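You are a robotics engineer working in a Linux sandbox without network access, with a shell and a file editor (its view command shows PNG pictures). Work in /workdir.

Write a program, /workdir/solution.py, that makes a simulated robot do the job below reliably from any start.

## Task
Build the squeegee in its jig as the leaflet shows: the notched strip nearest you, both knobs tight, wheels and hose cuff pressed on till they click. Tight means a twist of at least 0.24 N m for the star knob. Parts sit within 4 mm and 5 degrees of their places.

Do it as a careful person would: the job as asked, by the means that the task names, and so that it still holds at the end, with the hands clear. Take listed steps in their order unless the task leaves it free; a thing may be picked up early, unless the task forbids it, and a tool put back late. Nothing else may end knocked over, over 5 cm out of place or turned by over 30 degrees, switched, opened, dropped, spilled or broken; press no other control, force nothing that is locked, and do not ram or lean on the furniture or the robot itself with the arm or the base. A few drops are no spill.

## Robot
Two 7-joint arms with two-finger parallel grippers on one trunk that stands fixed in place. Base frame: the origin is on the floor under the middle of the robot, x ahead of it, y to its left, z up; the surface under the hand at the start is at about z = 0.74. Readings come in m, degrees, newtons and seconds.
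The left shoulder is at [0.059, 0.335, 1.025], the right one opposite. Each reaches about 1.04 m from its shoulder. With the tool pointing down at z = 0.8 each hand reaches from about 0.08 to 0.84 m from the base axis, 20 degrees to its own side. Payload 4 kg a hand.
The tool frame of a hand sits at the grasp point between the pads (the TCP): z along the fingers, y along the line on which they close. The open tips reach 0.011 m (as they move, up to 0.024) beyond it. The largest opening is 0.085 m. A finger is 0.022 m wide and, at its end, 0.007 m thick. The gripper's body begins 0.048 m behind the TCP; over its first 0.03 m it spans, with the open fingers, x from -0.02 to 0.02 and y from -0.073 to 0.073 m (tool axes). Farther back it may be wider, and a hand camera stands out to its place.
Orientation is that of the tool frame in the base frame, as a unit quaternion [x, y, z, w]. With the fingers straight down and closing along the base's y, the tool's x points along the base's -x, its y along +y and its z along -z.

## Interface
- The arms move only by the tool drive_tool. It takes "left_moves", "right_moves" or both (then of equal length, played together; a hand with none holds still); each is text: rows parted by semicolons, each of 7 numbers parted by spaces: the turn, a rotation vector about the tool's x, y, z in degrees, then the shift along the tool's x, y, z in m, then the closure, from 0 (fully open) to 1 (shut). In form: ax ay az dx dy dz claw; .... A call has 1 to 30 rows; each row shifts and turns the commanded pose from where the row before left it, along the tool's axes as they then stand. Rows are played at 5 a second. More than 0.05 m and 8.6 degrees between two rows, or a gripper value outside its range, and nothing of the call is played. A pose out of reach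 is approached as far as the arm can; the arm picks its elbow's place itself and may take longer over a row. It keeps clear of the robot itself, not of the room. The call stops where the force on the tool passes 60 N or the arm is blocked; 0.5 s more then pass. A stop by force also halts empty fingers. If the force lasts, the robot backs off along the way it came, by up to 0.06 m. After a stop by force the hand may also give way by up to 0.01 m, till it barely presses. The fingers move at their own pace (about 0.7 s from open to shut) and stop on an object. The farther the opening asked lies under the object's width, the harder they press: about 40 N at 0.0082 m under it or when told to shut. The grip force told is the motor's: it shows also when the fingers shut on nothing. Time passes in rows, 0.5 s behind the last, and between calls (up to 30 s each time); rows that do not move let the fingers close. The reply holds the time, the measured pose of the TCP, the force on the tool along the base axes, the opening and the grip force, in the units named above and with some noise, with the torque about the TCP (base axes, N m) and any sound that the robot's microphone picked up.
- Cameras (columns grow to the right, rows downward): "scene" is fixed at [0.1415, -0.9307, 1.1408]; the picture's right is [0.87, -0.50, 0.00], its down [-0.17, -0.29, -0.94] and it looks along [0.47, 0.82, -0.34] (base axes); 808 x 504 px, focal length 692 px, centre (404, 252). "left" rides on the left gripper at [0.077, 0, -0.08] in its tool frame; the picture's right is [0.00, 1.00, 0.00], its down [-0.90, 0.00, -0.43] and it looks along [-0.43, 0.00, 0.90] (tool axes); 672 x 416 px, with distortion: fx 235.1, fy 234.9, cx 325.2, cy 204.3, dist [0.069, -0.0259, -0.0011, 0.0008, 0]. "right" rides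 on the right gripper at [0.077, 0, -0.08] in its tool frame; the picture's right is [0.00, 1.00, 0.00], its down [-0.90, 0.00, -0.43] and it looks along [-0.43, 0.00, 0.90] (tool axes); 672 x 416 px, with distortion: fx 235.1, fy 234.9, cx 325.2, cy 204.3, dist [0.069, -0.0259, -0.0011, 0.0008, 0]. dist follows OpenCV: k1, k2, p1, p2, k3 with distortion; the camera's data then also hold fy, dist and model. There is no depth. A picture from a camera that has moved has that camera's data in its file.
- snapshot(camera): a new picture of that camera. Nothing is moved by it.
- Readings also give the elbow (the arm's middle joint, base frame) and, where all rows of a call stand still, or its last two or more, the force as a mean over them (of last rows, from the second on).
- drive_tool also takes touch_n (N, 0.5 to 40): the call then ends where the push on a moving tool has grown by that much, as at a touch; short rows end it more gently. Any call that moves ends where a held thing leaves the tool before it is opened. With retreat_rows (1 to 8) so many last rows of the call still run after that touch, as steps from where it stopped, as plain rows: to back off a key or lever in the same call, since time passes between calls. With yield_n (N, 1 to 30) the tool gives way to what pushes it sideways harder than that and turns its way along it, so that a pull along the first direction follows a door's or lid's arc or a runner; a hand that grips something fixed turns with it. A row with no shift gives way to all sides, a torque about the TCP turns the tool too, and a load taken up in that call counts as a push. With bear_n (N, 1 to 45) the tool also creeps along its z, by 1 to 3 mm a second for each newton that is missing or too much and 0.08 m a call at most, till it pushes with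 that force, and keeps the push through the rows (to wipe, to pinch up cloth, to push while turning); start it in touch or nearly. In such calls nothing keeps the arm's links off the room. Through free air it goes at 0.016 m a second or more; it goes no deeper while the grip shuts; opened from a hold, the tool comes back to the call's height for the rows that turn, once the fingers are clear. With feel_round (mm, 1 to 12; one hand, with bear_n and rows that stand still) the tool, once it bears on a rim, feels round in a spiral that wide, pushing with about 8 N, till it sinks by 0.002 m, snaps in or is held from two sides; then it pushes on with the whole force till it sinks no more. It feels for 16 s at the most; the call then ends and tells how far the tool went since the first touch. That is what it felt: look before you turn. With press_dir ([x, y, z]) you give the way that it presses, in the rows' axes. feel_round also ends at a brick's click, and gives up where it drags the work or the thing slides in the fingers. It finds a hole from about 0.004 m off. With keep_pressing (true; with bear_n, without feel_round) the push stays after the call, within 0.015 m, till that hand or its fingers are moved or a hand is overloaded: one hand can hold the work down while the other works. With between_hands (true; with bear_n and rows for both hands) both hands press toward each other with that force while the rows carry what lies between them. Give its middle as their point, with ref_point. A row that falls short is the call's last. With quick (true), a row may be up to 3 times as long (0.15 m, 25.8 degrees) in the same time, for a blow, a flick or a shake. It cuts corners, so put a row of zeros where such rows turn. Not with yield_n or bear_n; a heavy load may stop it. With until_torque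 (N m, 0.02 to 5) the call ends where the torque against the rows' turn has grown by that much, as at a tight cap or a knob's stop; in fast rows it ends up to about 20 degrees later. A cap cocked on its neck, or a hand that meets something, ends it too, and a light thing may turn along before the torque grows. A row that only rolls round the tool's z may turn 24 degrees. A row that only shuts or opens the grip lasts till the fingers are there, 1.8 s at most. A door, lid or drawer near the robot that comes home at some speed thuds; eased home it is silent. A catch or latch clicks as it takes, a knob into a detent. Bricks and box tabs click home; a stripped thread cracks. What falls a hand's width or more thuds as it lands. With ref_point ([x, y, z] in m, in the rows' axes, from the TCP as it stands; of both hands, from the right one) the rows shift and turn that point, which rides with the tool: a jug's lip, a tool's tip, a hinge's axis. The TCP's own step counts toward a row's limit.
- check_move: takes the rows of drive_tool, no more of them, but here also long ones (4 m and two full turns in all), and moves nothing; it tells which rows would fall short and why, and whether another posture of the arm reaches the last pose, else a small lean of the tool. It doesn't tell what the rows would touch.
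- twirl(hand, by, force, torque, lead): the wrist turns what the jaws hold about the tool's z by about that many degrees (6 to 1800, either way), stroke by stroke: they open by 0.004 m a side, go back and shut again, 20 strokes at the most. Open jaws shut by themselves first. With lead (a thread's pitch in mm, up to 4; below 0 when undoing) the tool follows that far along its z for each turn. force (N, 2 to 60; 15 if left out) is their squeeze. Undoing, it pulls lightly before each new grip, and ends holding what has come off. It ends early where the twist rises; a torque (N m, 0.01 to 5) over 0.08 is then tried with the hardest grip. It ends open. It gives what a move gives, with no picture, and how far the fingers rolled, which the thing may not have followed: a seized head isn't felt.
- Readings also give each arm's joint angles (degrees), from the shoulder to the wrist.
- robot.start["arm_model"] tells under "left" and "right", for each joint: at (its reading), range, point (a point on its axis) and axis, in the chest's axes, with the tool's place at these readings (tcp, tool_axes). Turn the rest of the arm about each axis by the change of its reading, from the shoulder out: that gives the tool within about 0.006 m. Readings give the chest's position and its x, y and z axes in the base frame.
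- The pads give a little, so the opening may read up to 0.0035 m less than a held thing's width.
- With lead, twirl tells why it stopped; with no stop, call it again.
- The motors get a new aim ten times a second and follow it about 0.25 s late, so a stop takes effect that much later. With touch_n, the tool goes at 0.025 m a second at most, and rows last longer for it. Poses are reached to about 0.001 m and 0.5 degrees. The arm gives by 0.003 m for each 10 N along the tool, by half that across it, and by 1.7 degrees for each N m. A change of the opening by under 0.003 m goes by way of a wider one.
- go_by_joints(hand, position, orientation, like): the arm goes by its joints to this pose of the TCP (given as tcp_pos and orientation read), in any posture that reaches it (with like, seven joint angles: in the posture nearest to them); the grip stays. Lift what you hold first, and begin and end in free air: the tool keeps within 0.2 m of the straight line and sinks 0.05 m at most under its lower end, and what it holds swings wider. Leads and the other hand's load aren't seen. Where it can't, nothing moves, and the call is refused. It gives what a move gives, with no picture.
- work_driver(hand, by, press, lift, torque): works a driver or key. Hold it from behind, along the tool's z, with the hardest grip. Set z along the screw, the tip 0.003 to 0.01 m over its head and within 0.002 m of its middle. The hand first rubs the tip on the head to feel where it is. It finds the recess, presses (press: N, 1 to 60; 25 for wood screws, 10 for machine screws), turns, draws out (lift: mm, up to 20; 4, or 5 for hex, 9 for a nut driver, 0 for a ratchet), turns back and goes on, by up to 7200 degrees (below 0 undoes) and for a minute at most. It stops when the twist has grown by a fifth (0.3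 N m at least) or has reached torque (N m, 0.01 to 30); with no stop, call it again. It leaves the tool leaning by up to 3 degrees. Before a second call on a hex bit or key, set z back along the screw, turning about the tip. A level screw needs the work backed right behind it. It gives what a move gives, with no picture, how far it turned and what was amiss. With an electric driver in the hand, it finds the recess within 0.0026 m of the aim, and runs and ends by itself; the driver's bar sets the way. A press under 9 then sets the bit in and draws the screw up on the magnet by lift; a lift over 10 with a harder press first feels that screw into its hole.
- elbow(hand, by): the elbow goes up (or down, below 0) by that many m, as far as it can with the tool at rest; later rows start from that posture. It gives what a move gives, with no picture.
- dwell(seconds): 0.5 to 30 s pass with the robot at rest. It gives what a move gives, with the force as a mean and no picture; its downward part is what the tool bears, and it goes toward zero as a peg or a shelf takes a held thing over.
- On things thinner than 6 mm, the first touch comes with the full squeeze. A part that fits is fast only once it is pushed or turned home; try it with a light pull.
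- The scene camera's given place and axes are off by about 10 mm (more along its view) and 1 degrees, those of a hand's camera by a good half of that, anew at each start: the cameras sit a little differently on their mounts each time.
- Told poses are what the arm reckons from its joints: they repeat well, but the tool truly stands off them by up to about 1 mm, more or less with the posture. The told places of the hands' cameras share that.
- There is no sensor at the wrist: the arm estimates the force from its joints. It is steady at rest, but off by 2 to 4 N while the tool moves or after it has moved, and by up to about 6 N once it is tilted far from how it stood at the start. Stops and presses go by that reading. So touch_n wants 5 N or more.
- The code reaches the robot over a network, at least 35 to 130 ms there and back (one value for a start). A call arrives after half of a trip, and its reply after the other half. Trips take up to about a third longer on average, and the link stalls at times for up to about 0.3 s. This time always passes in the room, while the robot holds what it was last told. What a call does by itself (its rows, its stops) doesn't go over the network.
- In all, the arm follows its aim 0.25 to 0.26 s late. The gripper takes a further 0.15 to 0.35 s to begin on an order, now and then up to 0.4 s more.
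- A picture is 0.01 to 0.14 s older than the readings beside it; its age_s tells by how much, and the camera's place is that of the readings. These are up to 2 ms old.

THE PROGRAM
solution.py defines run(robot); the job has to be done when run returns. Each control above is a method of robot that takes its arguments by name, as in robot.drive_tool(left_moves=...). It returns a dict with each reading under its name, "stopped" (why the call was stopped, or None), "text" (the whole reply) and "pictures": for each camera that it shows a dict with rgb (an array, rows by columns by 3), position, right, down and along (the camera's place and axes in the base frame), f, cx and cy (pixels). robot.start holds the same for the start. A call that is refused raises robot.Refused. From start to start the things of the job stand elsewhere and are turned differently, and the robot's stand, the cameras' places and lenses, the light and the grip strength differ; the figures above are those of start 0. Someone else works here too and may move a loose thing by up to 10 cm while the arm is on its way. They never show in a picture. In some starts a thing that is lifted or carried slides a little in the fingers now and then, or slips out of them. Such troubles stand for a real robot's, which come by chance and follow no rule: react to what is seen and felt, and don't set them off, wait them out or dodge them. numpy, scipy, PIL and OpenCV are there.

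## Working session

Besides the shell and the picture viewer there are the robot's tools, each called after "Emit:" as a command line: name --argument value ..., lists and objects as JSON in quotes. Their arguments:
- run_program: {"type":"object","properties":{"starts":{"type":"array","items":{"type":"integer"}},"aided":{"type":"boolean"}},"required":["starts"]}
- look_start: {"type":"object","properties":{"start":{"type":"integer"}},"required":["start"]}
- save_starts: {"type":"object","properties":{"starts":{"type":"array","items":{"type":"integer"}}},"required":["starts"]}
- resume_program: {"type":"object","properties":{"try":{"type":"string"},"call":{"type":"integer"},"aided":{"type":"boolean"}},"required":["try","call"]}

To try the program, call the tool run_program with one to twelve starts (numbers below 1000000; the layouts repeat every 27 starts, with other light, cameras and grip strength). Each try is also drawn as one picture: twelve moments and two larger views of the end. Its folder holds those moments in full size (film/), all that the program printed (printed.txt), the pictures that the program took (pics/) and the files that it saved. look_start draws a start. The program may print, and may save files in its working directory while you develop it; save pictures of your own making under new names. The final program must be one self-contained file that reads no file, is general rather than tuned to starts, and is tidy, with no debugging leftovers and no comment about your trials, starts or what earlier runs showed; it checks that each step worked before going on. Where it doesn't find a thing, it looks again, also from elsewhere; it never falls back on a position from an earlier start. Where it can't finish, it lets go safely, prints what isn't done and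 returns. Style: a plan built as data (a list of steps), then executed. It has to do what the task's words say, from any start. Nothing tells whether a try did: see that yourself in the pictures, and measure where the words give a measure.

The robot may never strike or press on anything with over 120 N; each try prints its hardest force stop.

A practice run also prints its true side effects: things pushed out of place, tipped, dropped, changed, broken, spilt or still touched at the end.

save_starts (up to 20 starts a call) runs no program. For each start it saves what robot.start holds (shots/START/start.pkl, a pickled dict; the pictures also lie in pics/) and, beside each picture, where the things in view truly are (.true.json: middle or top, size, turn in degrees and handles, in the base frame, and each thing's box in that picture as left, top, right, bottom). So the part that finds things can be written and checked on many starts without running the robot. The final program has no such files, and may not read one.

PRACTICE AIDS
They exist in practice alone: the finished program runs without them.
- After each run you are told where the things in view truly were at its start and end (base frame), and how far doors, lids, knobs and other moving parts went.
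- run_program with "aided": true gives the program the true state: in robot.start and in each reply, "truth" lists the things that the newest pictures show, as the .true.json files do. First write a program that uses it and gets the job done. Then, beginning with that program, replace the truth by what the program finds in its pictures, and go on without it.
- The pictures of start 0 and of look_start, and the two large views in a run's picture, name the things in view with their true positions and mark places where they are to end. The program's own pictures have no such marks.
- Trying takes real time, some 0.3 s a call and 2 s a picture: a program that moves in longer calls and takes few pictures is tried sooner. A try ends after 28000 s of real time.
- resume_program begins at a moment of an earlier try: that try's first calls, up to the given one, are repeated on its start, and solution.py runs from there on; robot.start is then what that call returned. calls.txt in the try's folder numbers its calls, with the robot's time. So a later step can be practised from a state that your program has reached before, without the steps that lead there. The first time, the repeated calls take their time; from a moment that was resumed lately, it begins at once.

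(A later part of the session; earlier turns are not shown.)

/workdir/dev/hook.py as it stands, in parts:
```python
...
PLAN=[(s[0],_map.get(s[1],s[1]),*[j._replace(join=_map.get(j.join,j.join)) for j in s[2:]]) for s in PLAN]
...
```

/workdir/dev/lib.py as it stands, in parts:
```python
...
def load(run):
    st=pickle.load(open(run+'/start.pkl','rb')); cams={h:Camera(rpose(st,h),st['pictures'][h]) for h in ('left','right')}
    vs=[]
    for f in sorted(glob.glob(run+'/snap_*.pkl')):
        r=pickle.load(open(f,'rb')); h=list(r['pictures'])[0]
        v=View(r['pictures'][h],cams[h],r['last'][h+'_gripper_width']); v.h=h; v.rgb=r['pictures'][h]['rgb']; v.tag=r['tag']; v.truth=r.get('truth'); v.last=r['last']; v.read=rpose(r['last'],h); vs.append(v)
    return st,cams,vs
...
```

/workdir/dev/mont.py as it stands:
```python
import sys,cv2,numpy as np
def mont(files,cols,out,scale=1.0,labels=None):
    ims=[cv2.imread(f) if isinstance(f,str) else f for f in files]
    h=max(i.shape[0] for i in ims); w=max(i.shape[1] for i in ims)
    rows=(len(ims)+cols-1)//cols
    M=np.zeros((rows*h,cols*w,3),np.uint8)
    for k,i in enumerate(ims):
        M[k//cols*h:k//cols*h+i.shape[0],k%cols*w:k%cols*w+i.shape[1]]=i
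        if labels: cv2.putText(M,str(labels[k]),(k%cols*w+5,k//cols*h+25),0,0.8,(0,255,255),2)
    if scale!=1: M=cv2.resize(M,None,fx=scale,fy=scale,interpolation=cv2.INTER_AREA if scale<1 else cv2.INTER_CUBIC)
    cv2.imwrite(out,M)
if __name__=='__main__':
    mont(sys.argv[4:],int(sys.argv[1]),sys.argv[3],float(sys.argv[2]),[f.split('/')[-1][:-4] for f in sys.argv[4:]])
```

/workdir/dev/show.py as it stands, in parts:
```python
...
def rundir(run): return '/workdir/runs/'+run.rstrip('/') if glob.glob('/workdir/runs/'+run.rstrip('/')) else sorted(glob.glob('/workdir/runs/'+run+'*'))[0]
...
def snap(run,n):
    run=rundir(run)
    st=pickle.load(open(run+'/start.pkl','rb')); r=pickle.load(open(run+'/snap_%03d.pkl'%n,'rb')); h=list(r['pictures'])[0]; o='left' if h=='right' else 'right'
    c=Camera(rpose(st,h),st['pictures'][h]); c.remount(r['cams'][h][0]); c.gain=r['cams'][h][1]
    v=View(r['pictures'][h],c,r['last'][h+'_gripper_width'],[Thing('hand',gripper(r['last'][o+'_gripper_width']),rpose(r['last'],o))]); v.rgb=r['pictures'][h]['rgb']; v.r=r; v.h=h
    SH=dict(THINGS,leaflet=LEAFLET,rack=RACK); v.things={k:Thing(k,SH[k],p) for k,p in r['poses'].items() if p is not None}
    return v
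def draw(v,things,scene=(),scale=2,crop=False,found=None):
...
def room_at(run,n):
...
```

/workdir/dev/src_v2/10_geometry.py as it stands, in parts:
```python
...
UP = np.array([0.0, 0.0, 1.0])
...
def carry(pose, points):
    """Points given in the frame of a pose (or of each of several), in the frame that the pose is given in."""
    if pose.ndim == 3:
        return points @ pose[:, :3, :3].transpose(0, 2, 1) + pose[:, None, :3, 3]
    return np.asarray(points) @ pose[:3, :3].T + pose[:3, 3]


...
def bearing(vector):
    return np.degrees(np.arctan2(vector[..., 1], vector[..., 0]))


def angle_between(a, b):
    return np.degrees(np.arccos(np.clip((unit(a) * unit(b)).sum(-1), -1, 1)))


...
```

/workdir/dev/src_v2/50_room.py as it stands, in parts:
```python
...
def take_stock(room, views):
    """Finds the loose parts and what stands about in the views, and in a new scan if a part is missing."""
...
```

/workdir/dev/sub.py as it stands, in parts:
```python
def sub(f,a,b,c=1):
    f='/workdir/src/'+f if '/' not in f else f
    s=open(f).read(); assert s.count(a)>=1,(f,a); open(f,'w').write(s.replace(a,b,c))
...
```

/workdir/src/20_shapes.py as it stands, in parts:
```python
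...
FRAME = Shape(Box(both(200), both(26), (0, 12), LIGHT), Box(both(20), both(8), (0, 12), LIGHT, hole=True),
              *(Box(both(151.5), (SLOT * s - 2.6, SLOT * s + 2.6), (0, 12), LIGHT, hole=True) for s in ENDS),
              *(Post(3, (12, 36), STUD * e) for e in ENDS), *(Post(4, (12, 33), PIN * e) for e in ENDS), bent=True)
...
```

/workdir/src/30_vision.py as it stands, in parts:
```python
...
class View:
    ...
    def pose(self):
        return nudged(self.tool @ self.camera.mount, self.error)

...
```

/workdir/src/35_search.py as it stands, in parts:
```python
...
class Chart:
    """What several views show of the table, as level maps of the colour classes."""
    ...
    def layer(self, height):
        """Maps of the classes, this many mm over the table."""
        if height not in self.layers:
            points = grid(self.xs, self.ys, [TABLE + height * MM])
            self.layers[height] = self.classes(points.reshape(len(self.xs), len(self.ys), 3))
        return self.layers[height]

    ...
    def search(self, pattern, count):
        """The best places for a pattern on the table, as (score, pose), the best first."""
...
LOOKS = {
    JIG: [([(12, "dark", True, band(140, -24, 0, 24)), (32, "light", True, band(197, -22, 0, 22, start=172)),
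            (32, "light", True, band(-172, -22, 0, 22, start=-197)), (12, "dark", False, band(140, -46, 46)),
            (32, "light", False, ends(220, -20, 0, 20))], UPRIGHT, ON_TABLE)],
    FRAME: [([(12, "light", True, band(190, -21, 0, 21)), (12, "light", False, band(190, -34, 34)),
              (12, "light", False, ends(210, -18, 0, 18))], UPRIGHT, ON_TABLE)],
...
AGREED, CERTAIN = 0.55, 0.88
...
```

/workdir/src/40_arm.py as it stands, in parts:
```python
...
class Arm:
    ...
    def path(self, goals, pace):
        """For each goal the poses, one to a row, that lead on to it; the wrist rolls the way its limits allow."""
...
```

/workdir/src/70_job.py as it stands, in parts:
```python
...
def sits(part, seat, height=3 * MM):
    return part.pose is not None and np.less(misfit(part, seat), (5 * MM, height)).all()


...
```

```bash
cd /workdir && cat dev/hook.py dev/fake.py dev/build.sh dev/show.py dev/lg.sh dev/sub.py dev/h1.py
```

```text
# ---- dev hooks
import pickle, time, traceback, functools
np.set_printoptions(precision=2, suppress=True, linewidth=190)
_K = np.array([1e3]*3+[1]*3); _depth=[0]; _spy=[None]; _log=open('log.txt','w')
def _p(*a):
    print('  '*_depth[0], *a, file=_log); _log.flush()
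class Spy:
    def __init__(s, robot):
        s.r = robot; s.start = robot.start; s.n = 0; s.last = robot.start; s.Refused = robot.Refused; s.calls = 0; s.tag = ''; s.now=[]; s.room=None
        pickle.dump(robot.start, open('start.pkl', 'wb'))
    def __getattr__(s, k):
        f = getattr(s.r, k)
        def g(**a):
            r = f(**a); s.calls += 1
            if k == 'snapshot':
                s.n += 1; s.now = r.get('truth') or []; R=s.room
                pickle.dump(dict(r, last={k: v for k, v in s.last.items() if k != 'pictures'}, tag=s.tag, poses={n:t.pose for n,t in R.things.items()},
                    cams={x.name:(x.camera.mount,x.camera.gain) for x in R.arms}), open('snap_%03d.pkl' % s.n, 'wb'))
                _p('snap',s.n,a['camera'],'call',s.calls)
            elif k != 'check_move':
                s.last = r; h='left' if 'left_moves' in a or a.get('hand')=='left' else 'right'
                ex = [l[:110] for l in r['text'].split('\n') if not l.startswith(('left_', 'right_', 'chest', 't:', 'left joints', 'right joints'))]
                if ex or r['stopped'] or s.tag in ('lay','slot','click','screw','lower','thread'): _p('[%d %s %s t=%s]' % (s.calls, k, h, r['t']), np.array(r[h+'_tcp_pos'])*1e3, 'F',r[h+'_contact_force'],'w',r[h+'_gripper_width'], ex)
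            return r
        return g
def _name(x): return x.name if isinstance(x,(Thing,Arm)) else x.part if isinstance(x,Joint) else None
def _trace(name):
    f=globals()[name]
    @functools.wraps(f)
    def g(*a,**k):
        _p(name,*[n for n in map(_name,a) if n],'(t=%s cpu=%d)'%(_spy[0].last['t'],time.process_time())); _depth[0]+=1; old=_spy[0].tag; _spy[0].tag=name
        try:
            r=f(*a,**k)
            if name=='choose_grip': _p('->',r[0].name,tool_coordinates(a[1].pose@r[1].pose)*_K,'cost %.1f'%r[1].cost,r[1].final,'open %.3f'%r[2],[b.name for b in r[3]])
            elif name=='line_up': _p('-> in hand',offset(np.eye(4),a[1].grip.pose@a[1].in_hand)*_K,'move',offset(a[1].pose,r)*_K)
            elif name=='lower': _p('-> left %.1f'%(r*1e3))
            elif isinstance(r,(bool,np.bool_)): _p('->',r)
            return r
        except Trouble as e: _p('TROUBLE',e); raise
        finally: _depth[0]-=1; _spy[0].tag=old
    globals()[name]=g; return f,g
_map=dict(_trace(n) for n in 'survey scan take_stock locate choose_grip close_on take set_down put_aside hand_over lower lay slot click screw thread line_up bring_in put_in install withdraw'.split() if n in globals())
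PLAN=[(s[0],_map.get(s[1],s[1]),*[j._replace(join=_map.get(j.join,j.join)) for j in s[2:]]) for s in PLAN]
_fit=fit
def fit(views,slacks,*a,**k):
    was={t:t.pose for t in slacks}; r=_fit(views,slacks,*a,**k)
    for t in slacks:
        key=t.name.replace('first ','').replace('second ','').replace(' strip',' rubber'); tt=[y for y in _spy[0].now if key in y['name'] and 'carton' not in y['name']]
        e=min((t.middle-y['centre'] for y in tt),key=norm)*1e3 if tt else ''
        _p('fit',t.name,'%.2f'%r[t],'moved',offset(np.eye(4),inv(was[t])@t.pose)*_K,'at',t.middle*1e3,'err',e)
    return r
_misfit=misfit
def misfit(part,seat):
    r=_misfit(part,seat); _p('misfit',np.array(r)*1e3,offset(np.eye(4),inv(seat)@part.pose)*_K); return r
_Room=Room
def Room(robot):
    robot.room=_Room(robot); return robot.room
_run=run
def run(robot):
    _spy[0]=Spy(robot)
    try: _run(_spy[0])
    except Exception: traceback.print_exc(file=_log); print(traceback.format_exc())
    R=_spy[0].room
    pickle.dump(dict(poses={n:t.pose for n,t in R.things.items()},bare=R.chart and R.chart.layer(0)['bare']),open('end.pkl','wb'))
    print('calls',_spy[0].calls,'pictures',_spy[0].n,'t',_spy[0].last['t'],'cpu',round(time.process_time()))
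# kinematic stand-in for the robot: tests the planning only
import sys,pickle,glob,time,inspect as insp,traceback
exec(''.join(open(f).read() for f in sorted(glob.glob('/workdir/src/*.py'))))
np.set_printoptions(precision=0,suppress=True,linewidth=170); K=np.array([1e3]*3+[1]*3)
L=pickle.load(open('/workdir/dev/layouts.pkl','rb')); LOG=[]; VERB=len(sys.argv)==2
class Robot:
    Refused=type('R',(Exception,),{})
    def __init__(s,k):
        s.start=pickle.load(open(f'/workdir/shots/{k}/start.pkl','rb')); s.r=dict(s.start,stopped=None,text='snap'); s.t=0; s.room=None
    def put(s,h,T):
        a=s.room.arms[h=='right']; r=s.r=dict(s.r); r[h+'_tcp_pos']=T[:3,3]; r[h+'_orientation']=Rotation.from_matrix(T[:3,:3]).as_quat()
        roll,head,_=a.posture(T); r[h+'_joint angles']=PARKED_JOINTS[:6]+[-a.side*roll]
        r[h+'_elbow']=T[:3,3]-HAND*T[:3,2]-.3*np.array([np.cos(np.radians(head)),np.sin(np.radians(head)),0]); return r
    def drive_tool(s,**k):
        h='left' if 'left_moves' in k else 'right'; T=s.room.arms[h=='right'].pose
        for row in k[h+'_moves'].split(';'):
            n=[float(x) for x in row.split()]; assert norm(n[:3])<8.6 and norm(n[3:6])<.05,n; T=T@shift(*n[3:6])@turn(*n[:3]); s.t+=.2
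        s.t+=.7; r=s.put(h,T); w=WIDEST*(1-n[6])
        if n[6]==1: w=next((f.frame.f_locals['grip'].width for f in insp.stack(0) if f.function=='close_on'),r[h+'_gripper_width'])
        r[h+'_gripper_width']=w; return r
    def go_by_joints(s,hand,position,orientation,like):
        T=shift(*position); T[:3,:3]=Rotation.from_quat(orientation).as_matrix(); LOG.append('JOINTS'); return s.put(hand,T)
    def twirl(s,**k): return dict(s.r,text='rose to the torque asked for')
class V:
    def __init__(s,arm): s.pose=arm.pose@arm.camera.mount; s.error=0
def snapshot(room,arm): return V(arm)
def fit(views,slacks,*a,**k): return {t:1 for t in slacks}
def best_fit(*a,**k): return True
def take_stock(room,views): pass
def survey(room):
    E=L[room.k]; SH=dict(THINGS,leaflet=LEAFLET,rack=RACK)
    for n,p in E['poses'].items(): room.things[n].pose=p
    room.chart=Chart([]); room.chart.layers[0]={'bare':E['bare']}
    for a in room.arms: park(room,a)
def wrapf(name,note):
    f=globals()[name]
    def g(*a,**k):
        t=time.time(); r=f(*a,**k); x=note(r,*a); LOG.append(x+('(%ds)'%(time.time()-t) if time.time()-t>4 else '')); return r
    globals()[name]=g
short=lambda n:''.join(w[:2] for w in n.split())
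wrapf('choose_grip',lambda r,room,p,*a:'%s:%s%.1f%s%s'%(short(p.name),r[0].name[0].upper(),r[1].cost,'' if r[2]-r[1].width>.011 else '/tight%d'%round((r[2]-r[1].width)*500),[b.name for b in r[3]] or ''))
wrapf('set_down',lambda r,room,arm,*a:'DOWN%s'%(arm.pose[:2,3]*100))
wrapf('hand_over',lambda r,room,g,*a:'HAND%s g%.1f'%(tool_coordinates(r.pose)*K,r.grip.cost))
PLAN[0]=(PLAN[0][0],survey); _R=Room; TRIES=2
for k in [int(x) for x in sys.argv[1:]] or sorted(L):
    rb=Robot(k); LOG.clear(); t=time.time()
    def Room(robot): rb.room=_R(robot); rb.room.k=k; return rb.room
    _print=print; print=lambda *a: LOG.append('!! '+a[0][:90]) if 'built' not in a[0] else 0
    try: run(rb)
    except Exception: LOG.append(traceback.format_exc()[-600:])
    print=_print; print(k,'t=%d cpu=%d'%(rb.t,time.time()-t),' '.join(LOG),flush=True)
#!/bin/bash
cd /workdir; if [ "$1" = final ]; then cat src/*.py > solution.py; else cat src/*.py dev/hook.py > solution.py; echo "$1" >> solution.py; fi; python3 -m py_compile solution.py; wc -l solution.py
# usage: show.py run 'snap numbers' things [scale] ; draws model edges (poses as of the NEXT snapshot or given one) over the pictures
import sys,pickle,glob
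sys.path.insert(0,'/workdir/dev')
exec(''.join(open(f).read() for f in sorted(glob.glob('/workdir/src/*.py'))))
from mont import mont
np.set_printoptions(precision=2,suppress=True,linewidth=170)
K=np.array([1e3]*3+[1]*3)
def rundir(run): return '/workdir/runs/'+run.rstrip('/') if glob.glob('/workdir/runs/'+run.rstrip('/')) else sorted(glob.glob('/workdir/runs/'+run+'*'))[0]
def rpose(r,h):
    T=shift(*r[h+'_tcp_pos']); T[:3,:3]=Rotation.from_quat(r[h+'_orientation']).as_matrix(); return T
def snap(run,n):
    run=rundir(run)
    st=pickle.load(open(run+'/start.pkl','rb')); r=pickle.load(open(run+'/snap_%03d.pkl'%n,'rb')); h=list(r['pictures'])[0]; o='left' if h=='right' else 'right'
    c=Camera(rpose(st,h),st['pictures'][h]); c.remount(r['cams'][h][0]); c.gain=r['cams'][h][1]
    v=View(r['pictures'][h],c,r['last'][h+'_gripper_width'],[Thing('hand',gripper(r['last'][o+'_gripper_width']),rpose(r['last'],o))]); v.rgb=r['pictures'][h]['rgb']; v.r=r; v.h=h
    SH=dict(THINGS,leaflet=LEAFLET,rack=RACK); v.things={k:Thing(k,SH[k],p) for k,p in r['poses'].items() if p is not None}
    return v
def draw(v,things,scene=(),scale=2,crop=False,found=None):
    im=cv2.resize(v.rgb[:,:,::-1],None,fx=scale,fy=scale,interpolation=cv2.INTER_CUBIC); allp=[]
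    for t in things:
        try: i,w,tones=visible_edges(v,t,scene); P=t.shape.edges[0][i]
        except ValueError: P=t.shape.skin; i=[]
        if not len(P): continue
        px=v.project(carry(t.pose,P)); uv=(px+.5)*scale-.5; allp.append(uv)
        if found and len(i):
            q,nn,hit,_=find_edges(v,carry(t.pose,P),w,tones,found*MM)
            for p,a,hh in zip(uv,(q+.5)*scale-.5,hit):
                if hh: cv2.line(im,tuple((p*16).astype(int)),tuple((a*16).astype(int)),(0,255,0),1,cv2.LINE_AA,4)
        for p in uv: cv2.circle(im,(int(p[0]*16),int(p[1]*16)),14,(255,0,255),-1,cv2.LINE_AA,4)
    if crop and allp:
        uv=np.vstack(allp); a=np.maximum(uv.min(0)-25,0).astype(int); b=(uv.max(0)+25).astype(int); im=im[a[1]:b[1],a[0]:b[0]]
    return im
if __name__=='__main__':
    ns=[int(x) for x in sys.argv[2].split(',')]; names=[x for x in sys.argv[3].split(',') if x]; sc=float(sys.argv[4]) if len(sys.argv)>4 else 1.4
    ims=[]
    for n in ns:
        v=snap(sys.argv[1],n); T=v.things if len(sys.argv)<7 else snap(sys.argv[1],int(sys.argv[6])).things
        ims.append(draw(v,[t for k,t in T.items() if any(x in k for x in names)],list(T.values()),sc,crop=sc>2,found=3))
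    mont(ims,int(sys.argv[5]) if len(sys.argv)>5 else 2,'/workdir/dev/m.png',1,ns)
class Fake:
    Refused=RuntimeError
def room_at(run,n):
    v=snap(run,n); rb=Fake(); st=pickle.load(open(rundir(run)+'/start.pkl','rb')); rb.start=st
    room=Room(rb)
    for a in room.arms:
        a.read(v.r['last']); a.aim=a.pose; a.opening=a.width; a.camera.remount(v.r['cams'][a.name][0]); a.camera.gain=v.r['cams'][a.name][1]
    for k,t in v.things.items():
        if k in room.things: room.things[k].pose=t.pose
        else: room.things[k]=t
    return room
#!/bin/bash
# compact log: lg.sh run [from-pattern] [max lines]
f=$(ls -d /workdir/runs/$1*|head -1)/log.txt
sed -n "/${2:-survey}/,\$p" $f | grep -v -E "^ *(snap|fit jig|pick_up|locate|lower|choose_grip|scan|search)" | sed -E "s/stopped in row ([0-9]+) \((left|right) hand\): the force on the tool changed[^']*/touch row \1/; s/ +/ /g; s/drive_tool //; s/ cpu=[0-9]+//" | cut -c1-150 | head -${3:-80}
def sub(f,a,b,c=1):
    f='/workdir/src/'+f if '/' not in f else f
    s=open(f).read(); assert s.count(a)>=1,(f,a); open(f,'w').write(s.replace(a,b,c))
def between(f,a,z,b):
    f='/workdir/src/'+f if '/' not in f else f
    s=open(f).read(); i=s.index(a); j=s.index(z,i) if z else len(s); open(f,'w').write(s[:i]+b+s[j:])
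import sys,time; sys.path.insert(0,'/workdir/dev')
from show import *
def spatial(pattern): return [(n,w,p+[0,0,h*MM]) for h,n,w,p in pattern]
def thin(shape,n=70): return shape.skin[np.random.default_rng(0).choice(len(shape.skin),n,False)]
PAT={FRAME:(spatial(LOOKS[FRAME][0][0]),40),COVER:(spatial(LOOKS[COVER][0][0]),40),KNOB:([('yellow',True,thin(KNOB))],180),NOTCHED:([('yellow',True,thin(NOTCHED))],180)}
ims=[]
for run,name,p in [('019_start5','frame',(.564,-.008,.774)),('019_start6','second knob',(.714,-.237,.753)),('019_start11','notched strip',(.613,.046,.786))]:
    N=len(glob.glob(rundir(run)+'/snap_*.pkl')); vs=[v for v in (snap(run,n) for n in range(N-17,N+1)) if v.r['tag']=='scan'][-14:]
    E=pickle.load(open(rundir(run)+'/end.pkl','rb'))['poses']; S=[Thing(k,THINGS[k],q) for k,q in E.items() if q is not None and k!=name]; t=Thing(name,THINGS[name])
    ch=Chart(vs); t0=time.time(); spots=grid(spaced(-.25,.25,.01)+p[0]+.05,spaced(-.25,.25,.01)+p[1]-.05,TABLE+np.arange(.005,.08,.012))
    spots=spots[np.min([o.distance(spots) for o in S],0)>.003]
    ms=ch.hunt(*PAT[t.shape][:1],spots,PAT[t.shape][1],6); print(run,len(vs),'%.1fs'%(time.time()-t0)); best=(0,)
    near=sorted(vs,key=lambda v:norm(v.pose[:3,3]-p))[:8]
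    for sc,pose in ms:
        t.pose=pose; a=(t.middle-p)*1e3; ag=fit(near,{t:slack(5,8)},S,(6,4,2,1.5))[t]; print('  %.2f'%sc,a,pose[:3,2],'-> %.2f'%ag,(t.middle-p)*1e3,t.pose[:3,2]); best=max(best,(ag,t.pose),key=lambda x:x[0])
        for v in vs: v.error=np.zeros(6)
```

```bash
cd /workdir && cp solution.py dev/solution_run019.py && dev/build.sh && (timeout 500 python3 dev/fake.py 1 2 5 6 11 12 > dev/f1.txt 2>&1 & timeout 500 python3 dev/fake.py 14 15 17 18 21 23 > dev/f2.txt 2>&1; wait; cat dev/f1.txt dev/f2.txt | cut -c1-420)
```

```text
1658 solution.py
1 t=508 cpu=55 fr:L0.0 nost:L0.0 plst:L0.0 co:R0.0 fikn:R1.2 DOWN[ 69. -38.] fikn:R0.0 sekn:R0.0 fiwh:R0.0 sewh:R0.0 DOWN[ 47. -15.] sewh:L0.0 cu:L0.0
2 t=530 cpu=37 nost:L1.0 DOWN[68. 28.] fr:R0.0 nost:L1.0 HAND[ 611.   59.  962. -165.   45.    0.] g0.0 plst:L0.0 co:R0.0 fikn:R0.0 sekn:R0.0 fiwh:R1.2 DOWN[ 69. -35.] fiwh:R0.0 sewh:R0.0 cu:L0.0
5 t=448 cpu=41 fr:R0.0/tight3 nost:L0.0 plst:L0.0 co:R0.0 fikn:R0.0 sekn:R0.0 fiwh:R0.0 sewh:R0.0 cu:L0.0
6 t=451 cpu=32 fr:L0.0 nost:L0.0 plst:L0.0 co:R0.0 fikn:R0.0 sekn:L0.0 fiwh:R0.0 sewh:R0.0 DOWN[ 43. -20.] sewh:L0.0 cu:L0.0
11 t=688 cpu=45 plst:L0.0 DOWN[48. 32.] fr:L0.0 nost:L0.5/tight5 HAND[450.  58. 962. 180.  45.  -0.] g0.0(4s) DOWN[50. 10.] nost:L0.0 plst:L0.0 co:R0.0/tight3 DOWN[55. -7.] co:L0.0 fikn:R0.0 sekn:R0.0 DOWN[ 47. -15.] sekn:L0.0 fiwh:R0.0 sewh:R2.4/tight5 DOWN[57. -3.] sewh:L0.0 cu:L1.2 DOWN[66. 52.] cu:L0.0
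12 t=520 cpu=33 fr:R0.0/tight3 nost:L0.0 plst:L1.0 HAND[ 611.   59.  962. -165.   45.   -0.] g0.0 co:R0.0 fikn:R0.0 sekn:R0.0 fiwh:R0.0 sewh:R1.2 DOWN[ 47. -14.] sewh:L0.0 cu:L0.0
14 t=545 cpu=56 nost:L1.0 DOWN[41. 43.] fr:R0.0 nost:L1.0 HAND[450.  58. 962. 180.  45.   0.] g0.0 plst:L0.0 co:R0.0 fikn:L0.0 sekn:R0.0 fiwh:R0.0 sewh:R0.0 cu:L0.0
15 t=424 cpu=38 fr:R0.0 nost:L0.0 plst:L0.0 co:R0.0 fikn:R0.0 sekn:R0.0 fiwh:R0.0 sewh:R0.0 cu:L0.0
17 t=501 cpu=37 nost:L0.0 DOWN[70. 25.] fr:L0.0 nost:L0.0 plst:L0.0 co:R0.0 fikn:R0.0 sekn:L0.0 fiwh:R0.0 sewh:R0.0 DOWN[ 38. -22.] sewh:L0.0 cu:L0.0
18 t=447 cpu=34 fr:R0.0 nost:L0.0 plst:L0.0 co:R0.0 fikn:R0.0 sekn:R0.0 fiwh:R0.0 sewh:R0.0 cu:L0.0
21 t=446 cpu=41 fr:R0.0 nost:L0.0 plst:L0.0 co:R0.0/tight3 fikn:R0.0 sekn:R0.0 fiwh:R0.0 sewh:R0.0 cu:L0.0
23 t=565 cpu=40 fr:L0.0 nost:L0.5 HAND[ 450.   58.  962. -180.   45.   -0.] g0.0 plst:L0.0 co:R0.0 fikn:R0.0/tight3 sekn:R0.0 DOWN[ 37. -23.] sekn:L0.0 fiwh:R0.0 sewh:R0.0 DOWN[ 42. -20.] sewh:L0.0 cu:L0.0
```

```bash
cd /workdir && cat > dev/h2.py <<'EOF'
# offline take_stock on recorded scans: h2.py RUN [which scan index]
import sys,time; sys.path.insert(0,'/workdir/dev')
from show import *
import show
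def scans(run):
    N=len(glob.glob(rundir(run)+'/snap_*.pkl')); out=[]; prev=False
    for n in range(1,N+1):
        r=pickle.load(open(rundir(run)+'/snap_%03d.pkl'%n,'rb'))
        if r['tag']=='scan':
            h=list(r['pictures'])[0]
            if not prev or (h=='left' and lasth=='right'): out.append([])
            out[-1].append(n); lasth=h
        prev=r['tag']=='scan'
    return out,N
def truth(vs):
    T={}
    for v in vs:
        for y in v.r.get('truth') or []: T[y['name']]=np.array(y['centre'])
    return T
def test(run,which):
    S,N=scans(run); ns=S[which]
    nxt=min(ns[-1]+1,N)
    vs=[snap(run,n) for n in ns]; room=room_at(run,nxt if which==0 else ns[0])
    if which==0:
        for v in vs: v.camera=room.arms[v.h=='right'].camera
        for p in room.loose: p.pose=None
    T=truth(vs); jig=room.things['jig']
    room.built=[t for t in room.loose if t.pose is not None and which and any(j.part==t.name and room.things[j.base].pose is not None and sits(t,room.things[j.base].pose@j.seat) for _,_,*js in PLAN for j in js)]
    show.scan=lambda room: vs
    t0=time.time(); take_stock(room,vs); out=[]
    for t in room.loose:
        key=t.name.replace('first ','').replace('second ','').replace(' strip',' rubber'); tt=[c for n,c in T.items() if key in n and 'carton' not in n]
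        if t.pose is None: out.append('%s:NONE'%t.name); continue
        e=min((norm(t.middle-c) for c in tt),default=-1)*1e3
        if e>3 or e<0 or t.pose[2,2]<.995: out.append('%s:%.0fmm tilt%.0f'%(t.name,e,angle_between(t.pose[:3,2],UP)))
    print(run,which,len(vs),'loose',len(room.loose),'%.0fs'%(time.time()-t0),out,flush=True); return room,vs
if __name__=='__main__':
    for a in sys.argv[1:]:
        run,w=a.split(':'); test(run,int(w))
EOF
(python3 dev/h2.py 019_start5:-1 019_start6:-1 019_start11:-1 019_start0:0 019_start1:0 019_start4:0 019_start5:0 019_start6:0 > dev/f1.txt 2>&1 & python3 dev/h2.py 019_start8:0 019_start9:0 019_start11:0 019_start13:0 019_start14:0 019_start23:0 019_start25:0 > dev/f2.txt 2>&1; wait; cat dev/f1.txt dev/f2.txt)
```

```text
019_start5 -1 14 loose 9 29s ['frame:1mm tilt8', 'first knob:86mm tilt0', 'first wheel:357mm tilt0']
019_start6 -1 14 loose 4 13s ['second knob:2mm tilt88', 'second wheel:199mm tilt0']
019_start11 -1 14 loose 8 22s ['notched strip:1mm tilt132', 'first knob:201mm tilt0', 'first wheel:303mm tilt0']
019_start0 0 14 loose 9 23s ['first knob:249mm tilt0', 'second wheel:169mm tilt0']
019_start1 0 14 loose 9 26s ['second knob:238mm tilt0', 'second wheel:318mm tilt0']
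019_start4 0 14 loose 9 26s ['second knob:211mm tilt0', 'second wheel:167mm tilt0']
019_start5 0 14 loose 9 29s ['frame:32mm tilt0', 'second knob:85mm tilt0', 'second wheel:357mm tilt0']
019_start6 0 14 loose 9 30s ['first knob:450mm tilt0', 'second wheel:199mm tilt0']
019_start8 0 14 loose 9 28s ['first knob:293mm tilt0', 'second wheel:372mm tilt0']
019_start9 0 14 loose 9 23s ['first knob:3mm tilt0', 'second knob:274mm tilt0', 'first wheel:139mm tilt0']
019_start11 0 14 loose 9 21s ['notched strip:1mm tilt83', 'plain strip:2mm tilt8', 'first knob:202mm tilt0', 'second wheel:302mm tilt0']
019_start13 0 14 loose 9 31s ['frame:12mm tilt0', 'first knob:411mm tilt0', 'second wheel:310mm tilt0']
019_start14 0 14 loose 9 45s ['frame:7mm tilt2', 'cover:7mm tilt0', 'notched strip:1mm tilt92', 'first knob:405mm tilt0', 'first wheel:232mm tilt0']
019_start23 0 14 loose 9 22s ['cover:8mm tilt0', 'notched strip:1mm tilt84', 'second knob:377mm tilt0', 'second wheel:178mm tilt0']
019_start25 0 14 loose 9 33s ['first knob:194mm tilt0', 'second wheel:469mm tilt0']
```

```bash
cd /workdir && python3 - <<'EOF'
import sys; sys.path.insert(0,'dev')
from sub import *
sub('/workdir/dev/h2.py',"T[y['name']]=np.array(y['centre'])","T[y['name']+str(np.round(y['centre'],3))]=np.array(y['centre'])")
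EOF
(python3 dev/h2.py 019_start5:-1 019_start6:-1 019_start11:-1 019_start0:0 019_start1:0 019_start4:0 019_start5:0 019_start6:0 > dev/f1.txt 2>&1 & python3 dev/h2.py 019_start8:0 019_start9:0 019_start11:0 019_start13:0 019_start14:0 019_start23:0 019_start25:0 > dev/f2.txt 2>&1; wait; cat dev/f1.txt dev/f2.txt)
```

```text
019_start5 -1 14 loose 9 28s ['frame:1mm tilt8']
019_start6 -1 14 loose 4 12s ['second knob:2mm tilt88']
019_start11 -1 14 loose 8 24s ['notched strip:1mm tilt132']
019_start0 0 14 loose 9 22s []
019_start1 0 14 loose 9 29s []
019_start4 0 14 loose 9 25s []
019_start5 0 14 loose 9 29s ['frame:32mm tilt0']
019_start6 0 14 loose 9 27s []
019_start8 0 14 loose 9 24s []
019_start9 0 14 loose 9 23s ['first knob:3mm tilt0', 'second knob:3mm tilt0']
019_start11 0 14 loose 9 21s ['notched strip:1mm tilt83', 'plain strip:2mm tilt8']
019_start13 0 14 loose 9 24s ['frame:12mm tilt0']
019_start14 0 14 loose 9 46s ['frame:7mm tilt2', 'cover:7mm tilt0', 'notched strip:1mm tilt92']
019_start23 0 14 loose 9 23s ['cover:8mm tilt0', 'notched strip:1mm tilt84']
019_start25 0 14 loose 9 26s ['first knob:4mm tilt0']
```

```bash
cd /workdir && cat > dev/h3.py <<'EOF'
import sys; sys.path.insert(0,'/workdir/dev')
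import h2
from h2 import *
import show
_bf=show.best_fit
def bf(views,thing,guesses,scene,least=AGREED,others=()):
    r=_bf(views,thing,guesses,scene,least,others)
    if thing.name in NAMES: print('  ',thing.name,len(guesses),'least %.2f -> %.2f'%(least,r),None if thing.pose is None else (thing.middle*1e3,thing.pose[:3,2],bearing(thing.pose[:3,0])))
    return r
show.best_fit=bf
NAMES=sys.argv[2].split(',')
run,w=sys.argv[1].split(':'); room,vs=test(run,int(w))
for k,c in truth(vs).items():
    if any(n.split()[0] in k for n in NAMES): print(k)
ims=[]
for n in NAMES:
    t=room.things[n]; near=sorted(vs,key=lambda v:norm(v.pose[:3,3]-t.middle))[:3]
    ims+=[draw(v,[t],room.scene,2.2,crop=True,found=3) for v in near]
mont(ims,3,'/workdir/dev/m.png',1,list(range(len(ims))))
EOF
python3 dev/h3.py 019_start5:0 frame; python3 dev/h3.py 019_start13:0 frame;  python3 dev/h3.py 019_start14:0 frame,cover
```

```text
   frame 5 least 0.55 -> 0.74 (array([507.15,  51.9 , 758.  ]), array([ 0., -0.,  1.]), np.float64(-80.25978417848755))
   frame 6 least 0.79 -> 0.00 (array([507.15,  51.9 , 758.  ]), array([ 0., -0.,  1.]), np.float64(-80.25978417848755))
019_start5 0 14 loose 9 42s ['frame:32mm tilt0']
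squeegee frame[0.51 0.02 0.76]
   frame 2 least 0.55 -> 0.71 (array([369.63, -50.42, 758.  ]), array([0., 0., 1.]), np.float64(-91.79322523090103))
   frame 6 least 0.76 -> 0.00 (array([369.63, -50.42, 758.  ]), array([0., 0., 1.]), np.float64(-91.79322523090103))
019_start13 0 14 loose 9 36s ['frame:12mm tilt0']
squeegee frame[ 0.37 -0.06  0.76]
   frame 5 least 0.55 -> 0.00 None
   frame 0 least 0.55 -> 0.00 None
   frame 6 least 0.65 -> 0.00 None
   cover 1 least 0.55 -> 0.67 (array([ 582.24, -344.58,  755.5 ]), array([-0., -0.,  1.]), np.float64(177.204864836192))
   cover 6 least 0.72 -> 0.00 (array([ 582.24, -344.58,  755.5 ]), array([-0., -0.,  1.]), np.float64(177.204864836192))
   frame 5 least 0.55 -> 0.00 None
   frame 0 least 0.55 -> 0.00 None
   frame 6 least 0.65 -> 0.73 (array([341.67, -27.07, 760.11]), array([-0.01, -0.03,  1.  ]), np.float64(84.68605235552947))
019_start14 0 14 loose 9 58s ['frame:7mm tilt2', 'cover:7mm tilt0', 'notched strip:1mm tilt92']
squeegee frame[ 0.34 -0.02  0.76]
squeegee cover[ 0.57 -0.34  0.76]
```

View /workdir/dev/m.png

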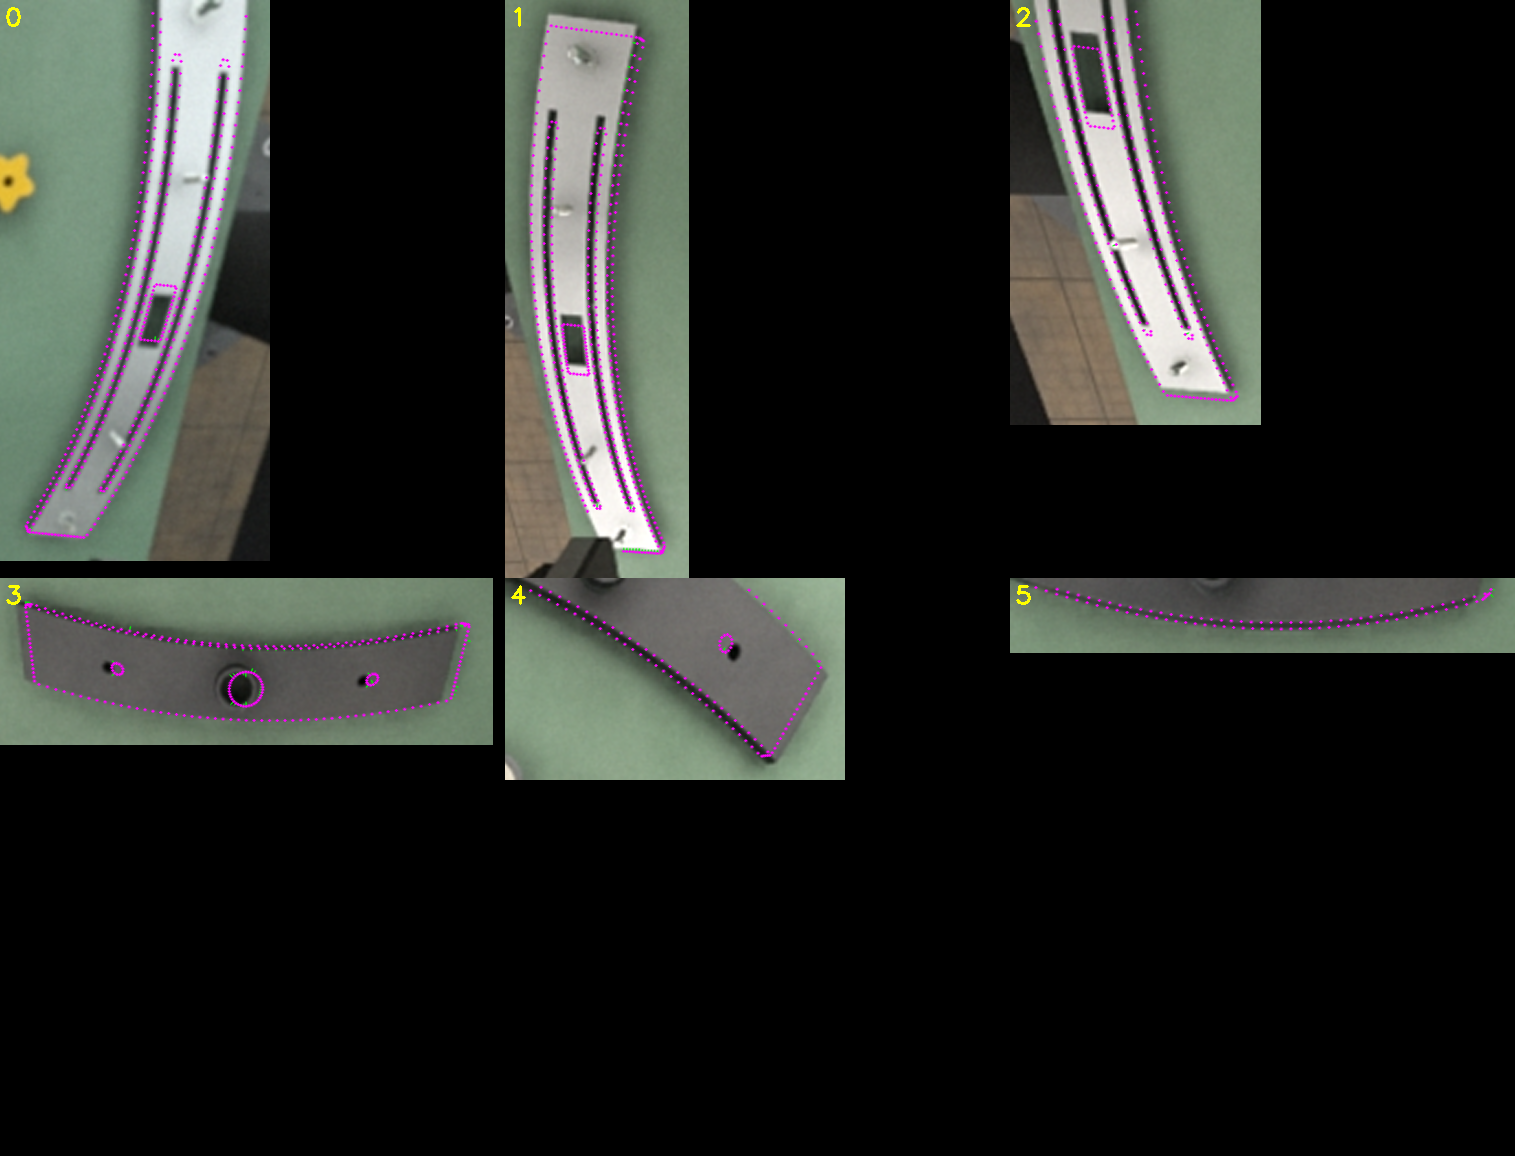

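```bash
cd /workdir && grep -n "fit frame\|fit cover\|fit jig" runs/019_start5/log.txt | head -24 | cut -c1-170; echo; grep -n "fit frame\|fit cover" runs/019_start14/log.txt | head -24 | cut -c1-170
```

```text
17:   fit jig 0.72 moved [ 2.26 -2.2  -0.    0.    0.    1.  ] at [586.84  -9.73 759.  ] err 
18:   fit frame 0.93 moved [ 2.78 -1.23 -0.   -0.    0.    0.6 ] at [512.02  20.13 758.  ] err [ 0.02  0.13 -0.  ]
19:   fit cover 0.95 moved [ 3.8  -0.48  0.   -0.   -0.   -0.74] at [ 574.2  -289.22  755.5 ] err [ 0.2  -0.22  0.5 ]
21:     fit frame 0.68 moved [-0.31  0.33 -0.    0.    0.    0.29] at [515.68 -54.48 758.  ] err [  3.68 -74.48  -0.  ]
22:     fit frame 0.67 moved [ 3.35  0.79 -0.   -0.   -0.   -0.66] at [499.88  87.98 758.  ] err [-12.12  67.98  -0.  ]
23:     fit frame 0.30 moved [-1.43  0.48  0.    0.   -0.   -0.49] at [518.25  20.41 758.  ] err [6.25 0.41 0.  ]
24:     fit frame 0.60 moved [ 1.85  2.86 -0.   -0.   -0.   -0.75] at [489.4  126.54 758.  ] err [-22.6  106.54  -0.  ]
25:     fit frame 0.76 moved [ 2.58  1.6  -0.   -0.   -0.   -0.47] at [507.6  49.9 758. ] err [-4.4 29.9 -0. ]
26:     fit cover 0.80 moved [ 4.91 -0.76  0.   -0.   -0.    0.36] at [ 575.61 -288.81  755.5 ] err [1.61 0.19 0.5 ]
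50:   fit jig 0.75 moved [ 0.12  0.07 -0.   -0.    0.   -0.01] at [586.91  -9.84 759.  ] err 
51:   fit frame 0.73 moved [ 0.32  0.19  0.   -0.   -0.    0.  ] at [507.84  49.61 758.  ] err [-4.16 29.61  0.  ]
52:   fit cover 0.96 moved [ 1.41  0.97  0.   -0.    0.   -0.12] at [ 574.17 -289.71  755.5 ] err [ 0.17 -0.71  0.5 ]
60:         fit frame 0.74 moved [ 0.42 -0.99 -0.24  0.34 -0.44 -0.03] at [506.8   49.16 757.66] err [-5.2  29.16 -0.34]
65:         fit frame 0.86 moved [ 1.08  0.81 -1.11 -0.07 -0.06 -0.25] at [507.79  48.32 758.72] err [-4.21 28.32  0.72]
88:   fit frame 0.69 moved [ 0.95 -0.2   0.   -0.    0.    1.08] at [566.83  -7.42 758.  ] err [  2.83   0.58 -16.  ]
89:   fit cover 0.94 moved [-5.92 -1.18  0.   -0.    0.    1.23] at [ 573.98 -289.06  755.5 ] err [-0.02 -0.06  0.5 ]
114:         fit frame 0.44 moved [ 1.82 -1.42  2.91  0.11  0.82  0.51] at [564.49  -8.67 760.87] err [  0.49  -0.67 -13.13]
136:   fit frame 0.70 moved [ 1.27  2.05  0.   -0.    0.    0.07] at [566.16  -8.81 758.  ] err [  2.16  -0.81 -16.  ]
137:   fit cover 0.91 moved [ 6.36 -2.46  0.   -0.    0.   -0.81] at [ 574.23 -289.65  755.5 ] err [ 0.23 -0.65  0.5 ]
171:         fit frame 0.48 moved [-0.65 -1.22  3.35 -0.26  1.28  0.64] at [565.2   -8.21 761.42] err [  1.2   -0.21 -12.58]
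193:   fit frame 0.70 moved [ 3.97  1.32  0.   -0.    0.   -0.51] at [566.72  -5.94 758.  ] err [  2.72   2.06 -16.  ]
194:   fit cover 0.94 moved [ 6.04 -0.27  0.   -0.    0.   -0.85] at [ 574.48 -289.35  755.5 ] err [ 0.48 -0.35  0.5 ]
219:         fit frame 0.52 moved [ 1.91 -0.97  4.83 -0.1   2.33  0.68] at [564.55  -8.   762.84] err [  0.55  -0.   -11.16]
241:   fit frame 0.82 moved [ 0.01  0.76  0.   -0.    0.    0.03] at [565.65  -9.57 758.  ] err [  1.65  -1.57 -16.  ]

18:   fit frame 0.82 moved [-3.63  0.43  0.    0.   -0.   -0.98] at [341.41 -20.08 758.  ] err [ 0.41 -0.08  0.  ]
19:   fit cover 0.96 moved [-2.68  2.05  0.   -0.    0.    0.58] at [ 575.63 -344.57  755.5 ] err [ 0.63 -0.57  0.5 ]
21:     fit frame 0.83 moved [-6.68  4.95  0.    0.   -0.    2.01] at [341.37 -20.02 758.  ] err [ 0.37 -0.02  0.  ]
22:     fit frame 0.56 moved [-0.35  0.18  0.    0.   -0.    0.11] at [339.47 -92.22 758.  ] err [ -1.53 -72.22   0.  ]
23:     fit frame 0.54 moved [-2.27  1.11  0.    0.    0.   -0.39] at [352.7   54.33 758.  ] err [11.7  74.33  0.  ]
24:     fit frame 0.67 moved [ 2.35 -0.17  0.    0.   -0.   -0.69] at [339.89 -43.47 758.  ] err [ -1.11 -23.47   0.  ]
25:     fit frame 0.26 moved [ 1.79 -1.35  0.    0.    0.    0.34] at [297.13  -9.82 758.  ] err [-43.87  10.18   0.  ]
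26:     fit cover 0.67 moved [ 0.86 -0.21 -0.   -0.    0.   -0.81] at [ 582.15 -344.59  755.5 ] err [ 7.15 -0.59  0.5 ]
57:   fit frame 0.82 moved [-0.02  0.01  0.    0.   -0.    0.04] at [341.36 -20.03 758.  ] err [ 0.36 -0.03  0.  ]
58:   fit cover 0.66 moved [ 0.37  0.47  0.   -0.   -0.   -0.  ] at [ 581.75 -345.04  755.5 ] err [ 6.75 -1.04  0.5 ]
79:         fit frame 0.91 moved [ 0.11  0.32  0.25 -0.22 -0.03 -0.04] at [340.98 -19.91 758.32] err [-0.02  0.09  0.32]
84:         fit frame 0.95 moved [-0.12 -0.87  0.3   0.03  0.16  0.  ] at [341.85 -20.06 758.61] err [ 0.85 -0.06  0.61]
90:         fit frame 0.89 moved [ 0.31 -0.33  0.13  0.21 -0.19 -0.06] at [538.24 -10.48 816.93] err [ 0.24 -0.48  0.93]
101:         fit frame 0.89 moved [ 0.14  0.24 -0.52  0.19  1.07  0.01] at [538.12 -10.25 811.96] err [-0.88 -0.25  0.96]
112:         fit frame 0.90 moved [ 0.03 -0.05  0.26  0.09 -0.8   0.09] at [538.32 -10.82 812.17] err [-0.68  0.18  1.17]
122:   fit frame 0.93 moved [ 0.82  0.37  0.16 -0.54  0.04 -0.09] at [537.56 -10.68 790.91] err [-0.44 -0.68  0.91]
153:         fit frame 0.96 moved [-0.21  0.07 -0.    0.   -0.   -0.05] at [537.48 -10.45 790.  ] err [-0.52 -0.45 -0.  ]
193:         fit frame 0.86 moved [-0.57 -0.6  -0.    0.    0.    0.08] at [536.88  -9.89 790.  ] err [-0.12  0.11 -0.  ]
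219:         fit cover 0.84 moved [ 6.72 -0.52  0.11  0.01  0.06 -0.61] at [ 575.16 -344.19  755.61] err [ 0.16 -0.19  0.61]
224:         fit cover 0.78 moved [ 0.38  0.43  0.61 -0.31  0.13 -0.03] at [ 574.73 -344.68  756.33] err [-0.27 -0.68  1.33]
230:         fit cover 0.80 moved [-0.1   0.82 -1.07 -0.26 -0.47  0.17] at [544.23  -8.76 844.58] err [ 0.23 -0.76 -0.42]
232:         fit frame 0.79 moved [ 1.58 -0.82  0.   -0.   -0.   -0.02] at [536.06 -11.47 790.  ] err [-0.94 -0.47 -0.  ]
241:   fit cover 0.70 moved [-0.42 -0.75  0.38 -0.18  0.18  0.16] at [543.27 -10.79 799.55] err [ 0.27 -0.79  0.55]
316:         fit cover 0.82 moved [-0.44  0.03  0.    0.   -0.   -0.11] at [543.29 -10.3  799.5 ] err [ 0.29 -0.3   0.5 ]
```

```bash
cd /workdir && cat dev/mont.py; cat > dev/h4.py <<'EOF'
import sys; sys.path.insert(0,'/workdir/dev')
from h2 import *
ims=[]
for run in sys.argv[1:]:
    S,N=scans(run); ns=S[0]; vs=[snap(run,n) for n in ns]; room=room_at(run,N)
    for v in vs: v.camera=room.arms[v.h=='right'].camera
    ch=Chart(vs); L=ch.layer(12); im=(np.dstack([L['dark'],L['table']*.4,L['light']])*255).astype(np.uint8)[::-1,::-1]
    ims.append(np.ascontiguousarray(im[70:])); T=truth(vs); c=[c for k,c in T.items() if 'frame' in k][0]
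    print(run,[('%.2f'%s,np.round((carry(p,np.mean(FRAME.bounds,0))-c)[:2]*1e3),round(bearing(p[:3,0]))) for s,p in ch.search(LOOKS[FRAME][0][0],5)])
cv2.imwrite('/workdir/dev/m.png',np.vstack([np.hstack(ims[i:i+2]) for i in range(0,len(ims),2)]))
EOF
python3 dev/h4.py 019_start5 019_start13 019_start14 019_start23
```

```text
import sys,cv2,numpy as np
def mont(files,cols,out,scale=1.0,labels=None):
    ims=[cv2.imread(f) if isinstance(f,str) else f for f in files]
    h=max(i.shape[0] for i in ims); w=max(i.shape[1] for i in ims)
    rows=(len(ims)+cols-1)//cols
    M=np.zeros((rows*h,cols*w,3),np.uint8)
    for k,i in enumerate(ims):
        M[k//cols*h:k//cols*h+i.shape[0],k%cols*w:k%cols*w+i.shape[1]]=i
        if labels: cv2.putText(M,str(labels[k]),(k%cols*w+5,k//cols*h+25),0,0.8,(0,255,255),2)
    if scale!=1: M=cv2.resize(M,None,fx=scale,fy=scale,interpolation=cv2.INTER_AREA if scale<1 else cv2.INTER_CUBIC)
    cv2.imwrite(out,M)
if __name__=='__main__':
    mont(sys.argv[4:],int(sys.argv[1]),sys.argv[3],float(sys.argv[2]),[f.split('/')[-1][:-4] for f in sys.argv[4:]])
019_start5 [('0.54', array([-11.,  66.]), -77), ('0.53', array([ 6., -4.]), -86), ('0.53', array([  3., -75.]), -91), ('0.48', array([-26., 120.]), -72), ('0.48', array([-4., 32.]), -80)]
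019_start13 [('0.71', array([4., 7.]), -91), ('0.57', array([ -8., -73.]), -100), ('0.51', array([-4., 90.]), -84), ('0.49', array([ -1., -29.]), -95), ('0.47', array([ 28., -30.]), 84)]
019_start14 [('0.59', array([6., 8.]), 83), ('0.53', array([ -1., -77.]), 93), ('0.48', array([ -1., -28.]), 88), ('0.48', array([   1., -111.]), 96), ('0.47', array([-42.,  14.]), -113)]
019_start23 [('0.72', array([-4., -5.]), -103), ('0.55', array([16., 78.]), -97), ('0.50', array([309., -29.]), -73), ('0.50', array([-23., -73.]), -112), ('0.47', array([ 16., 119.]), -92)]
```

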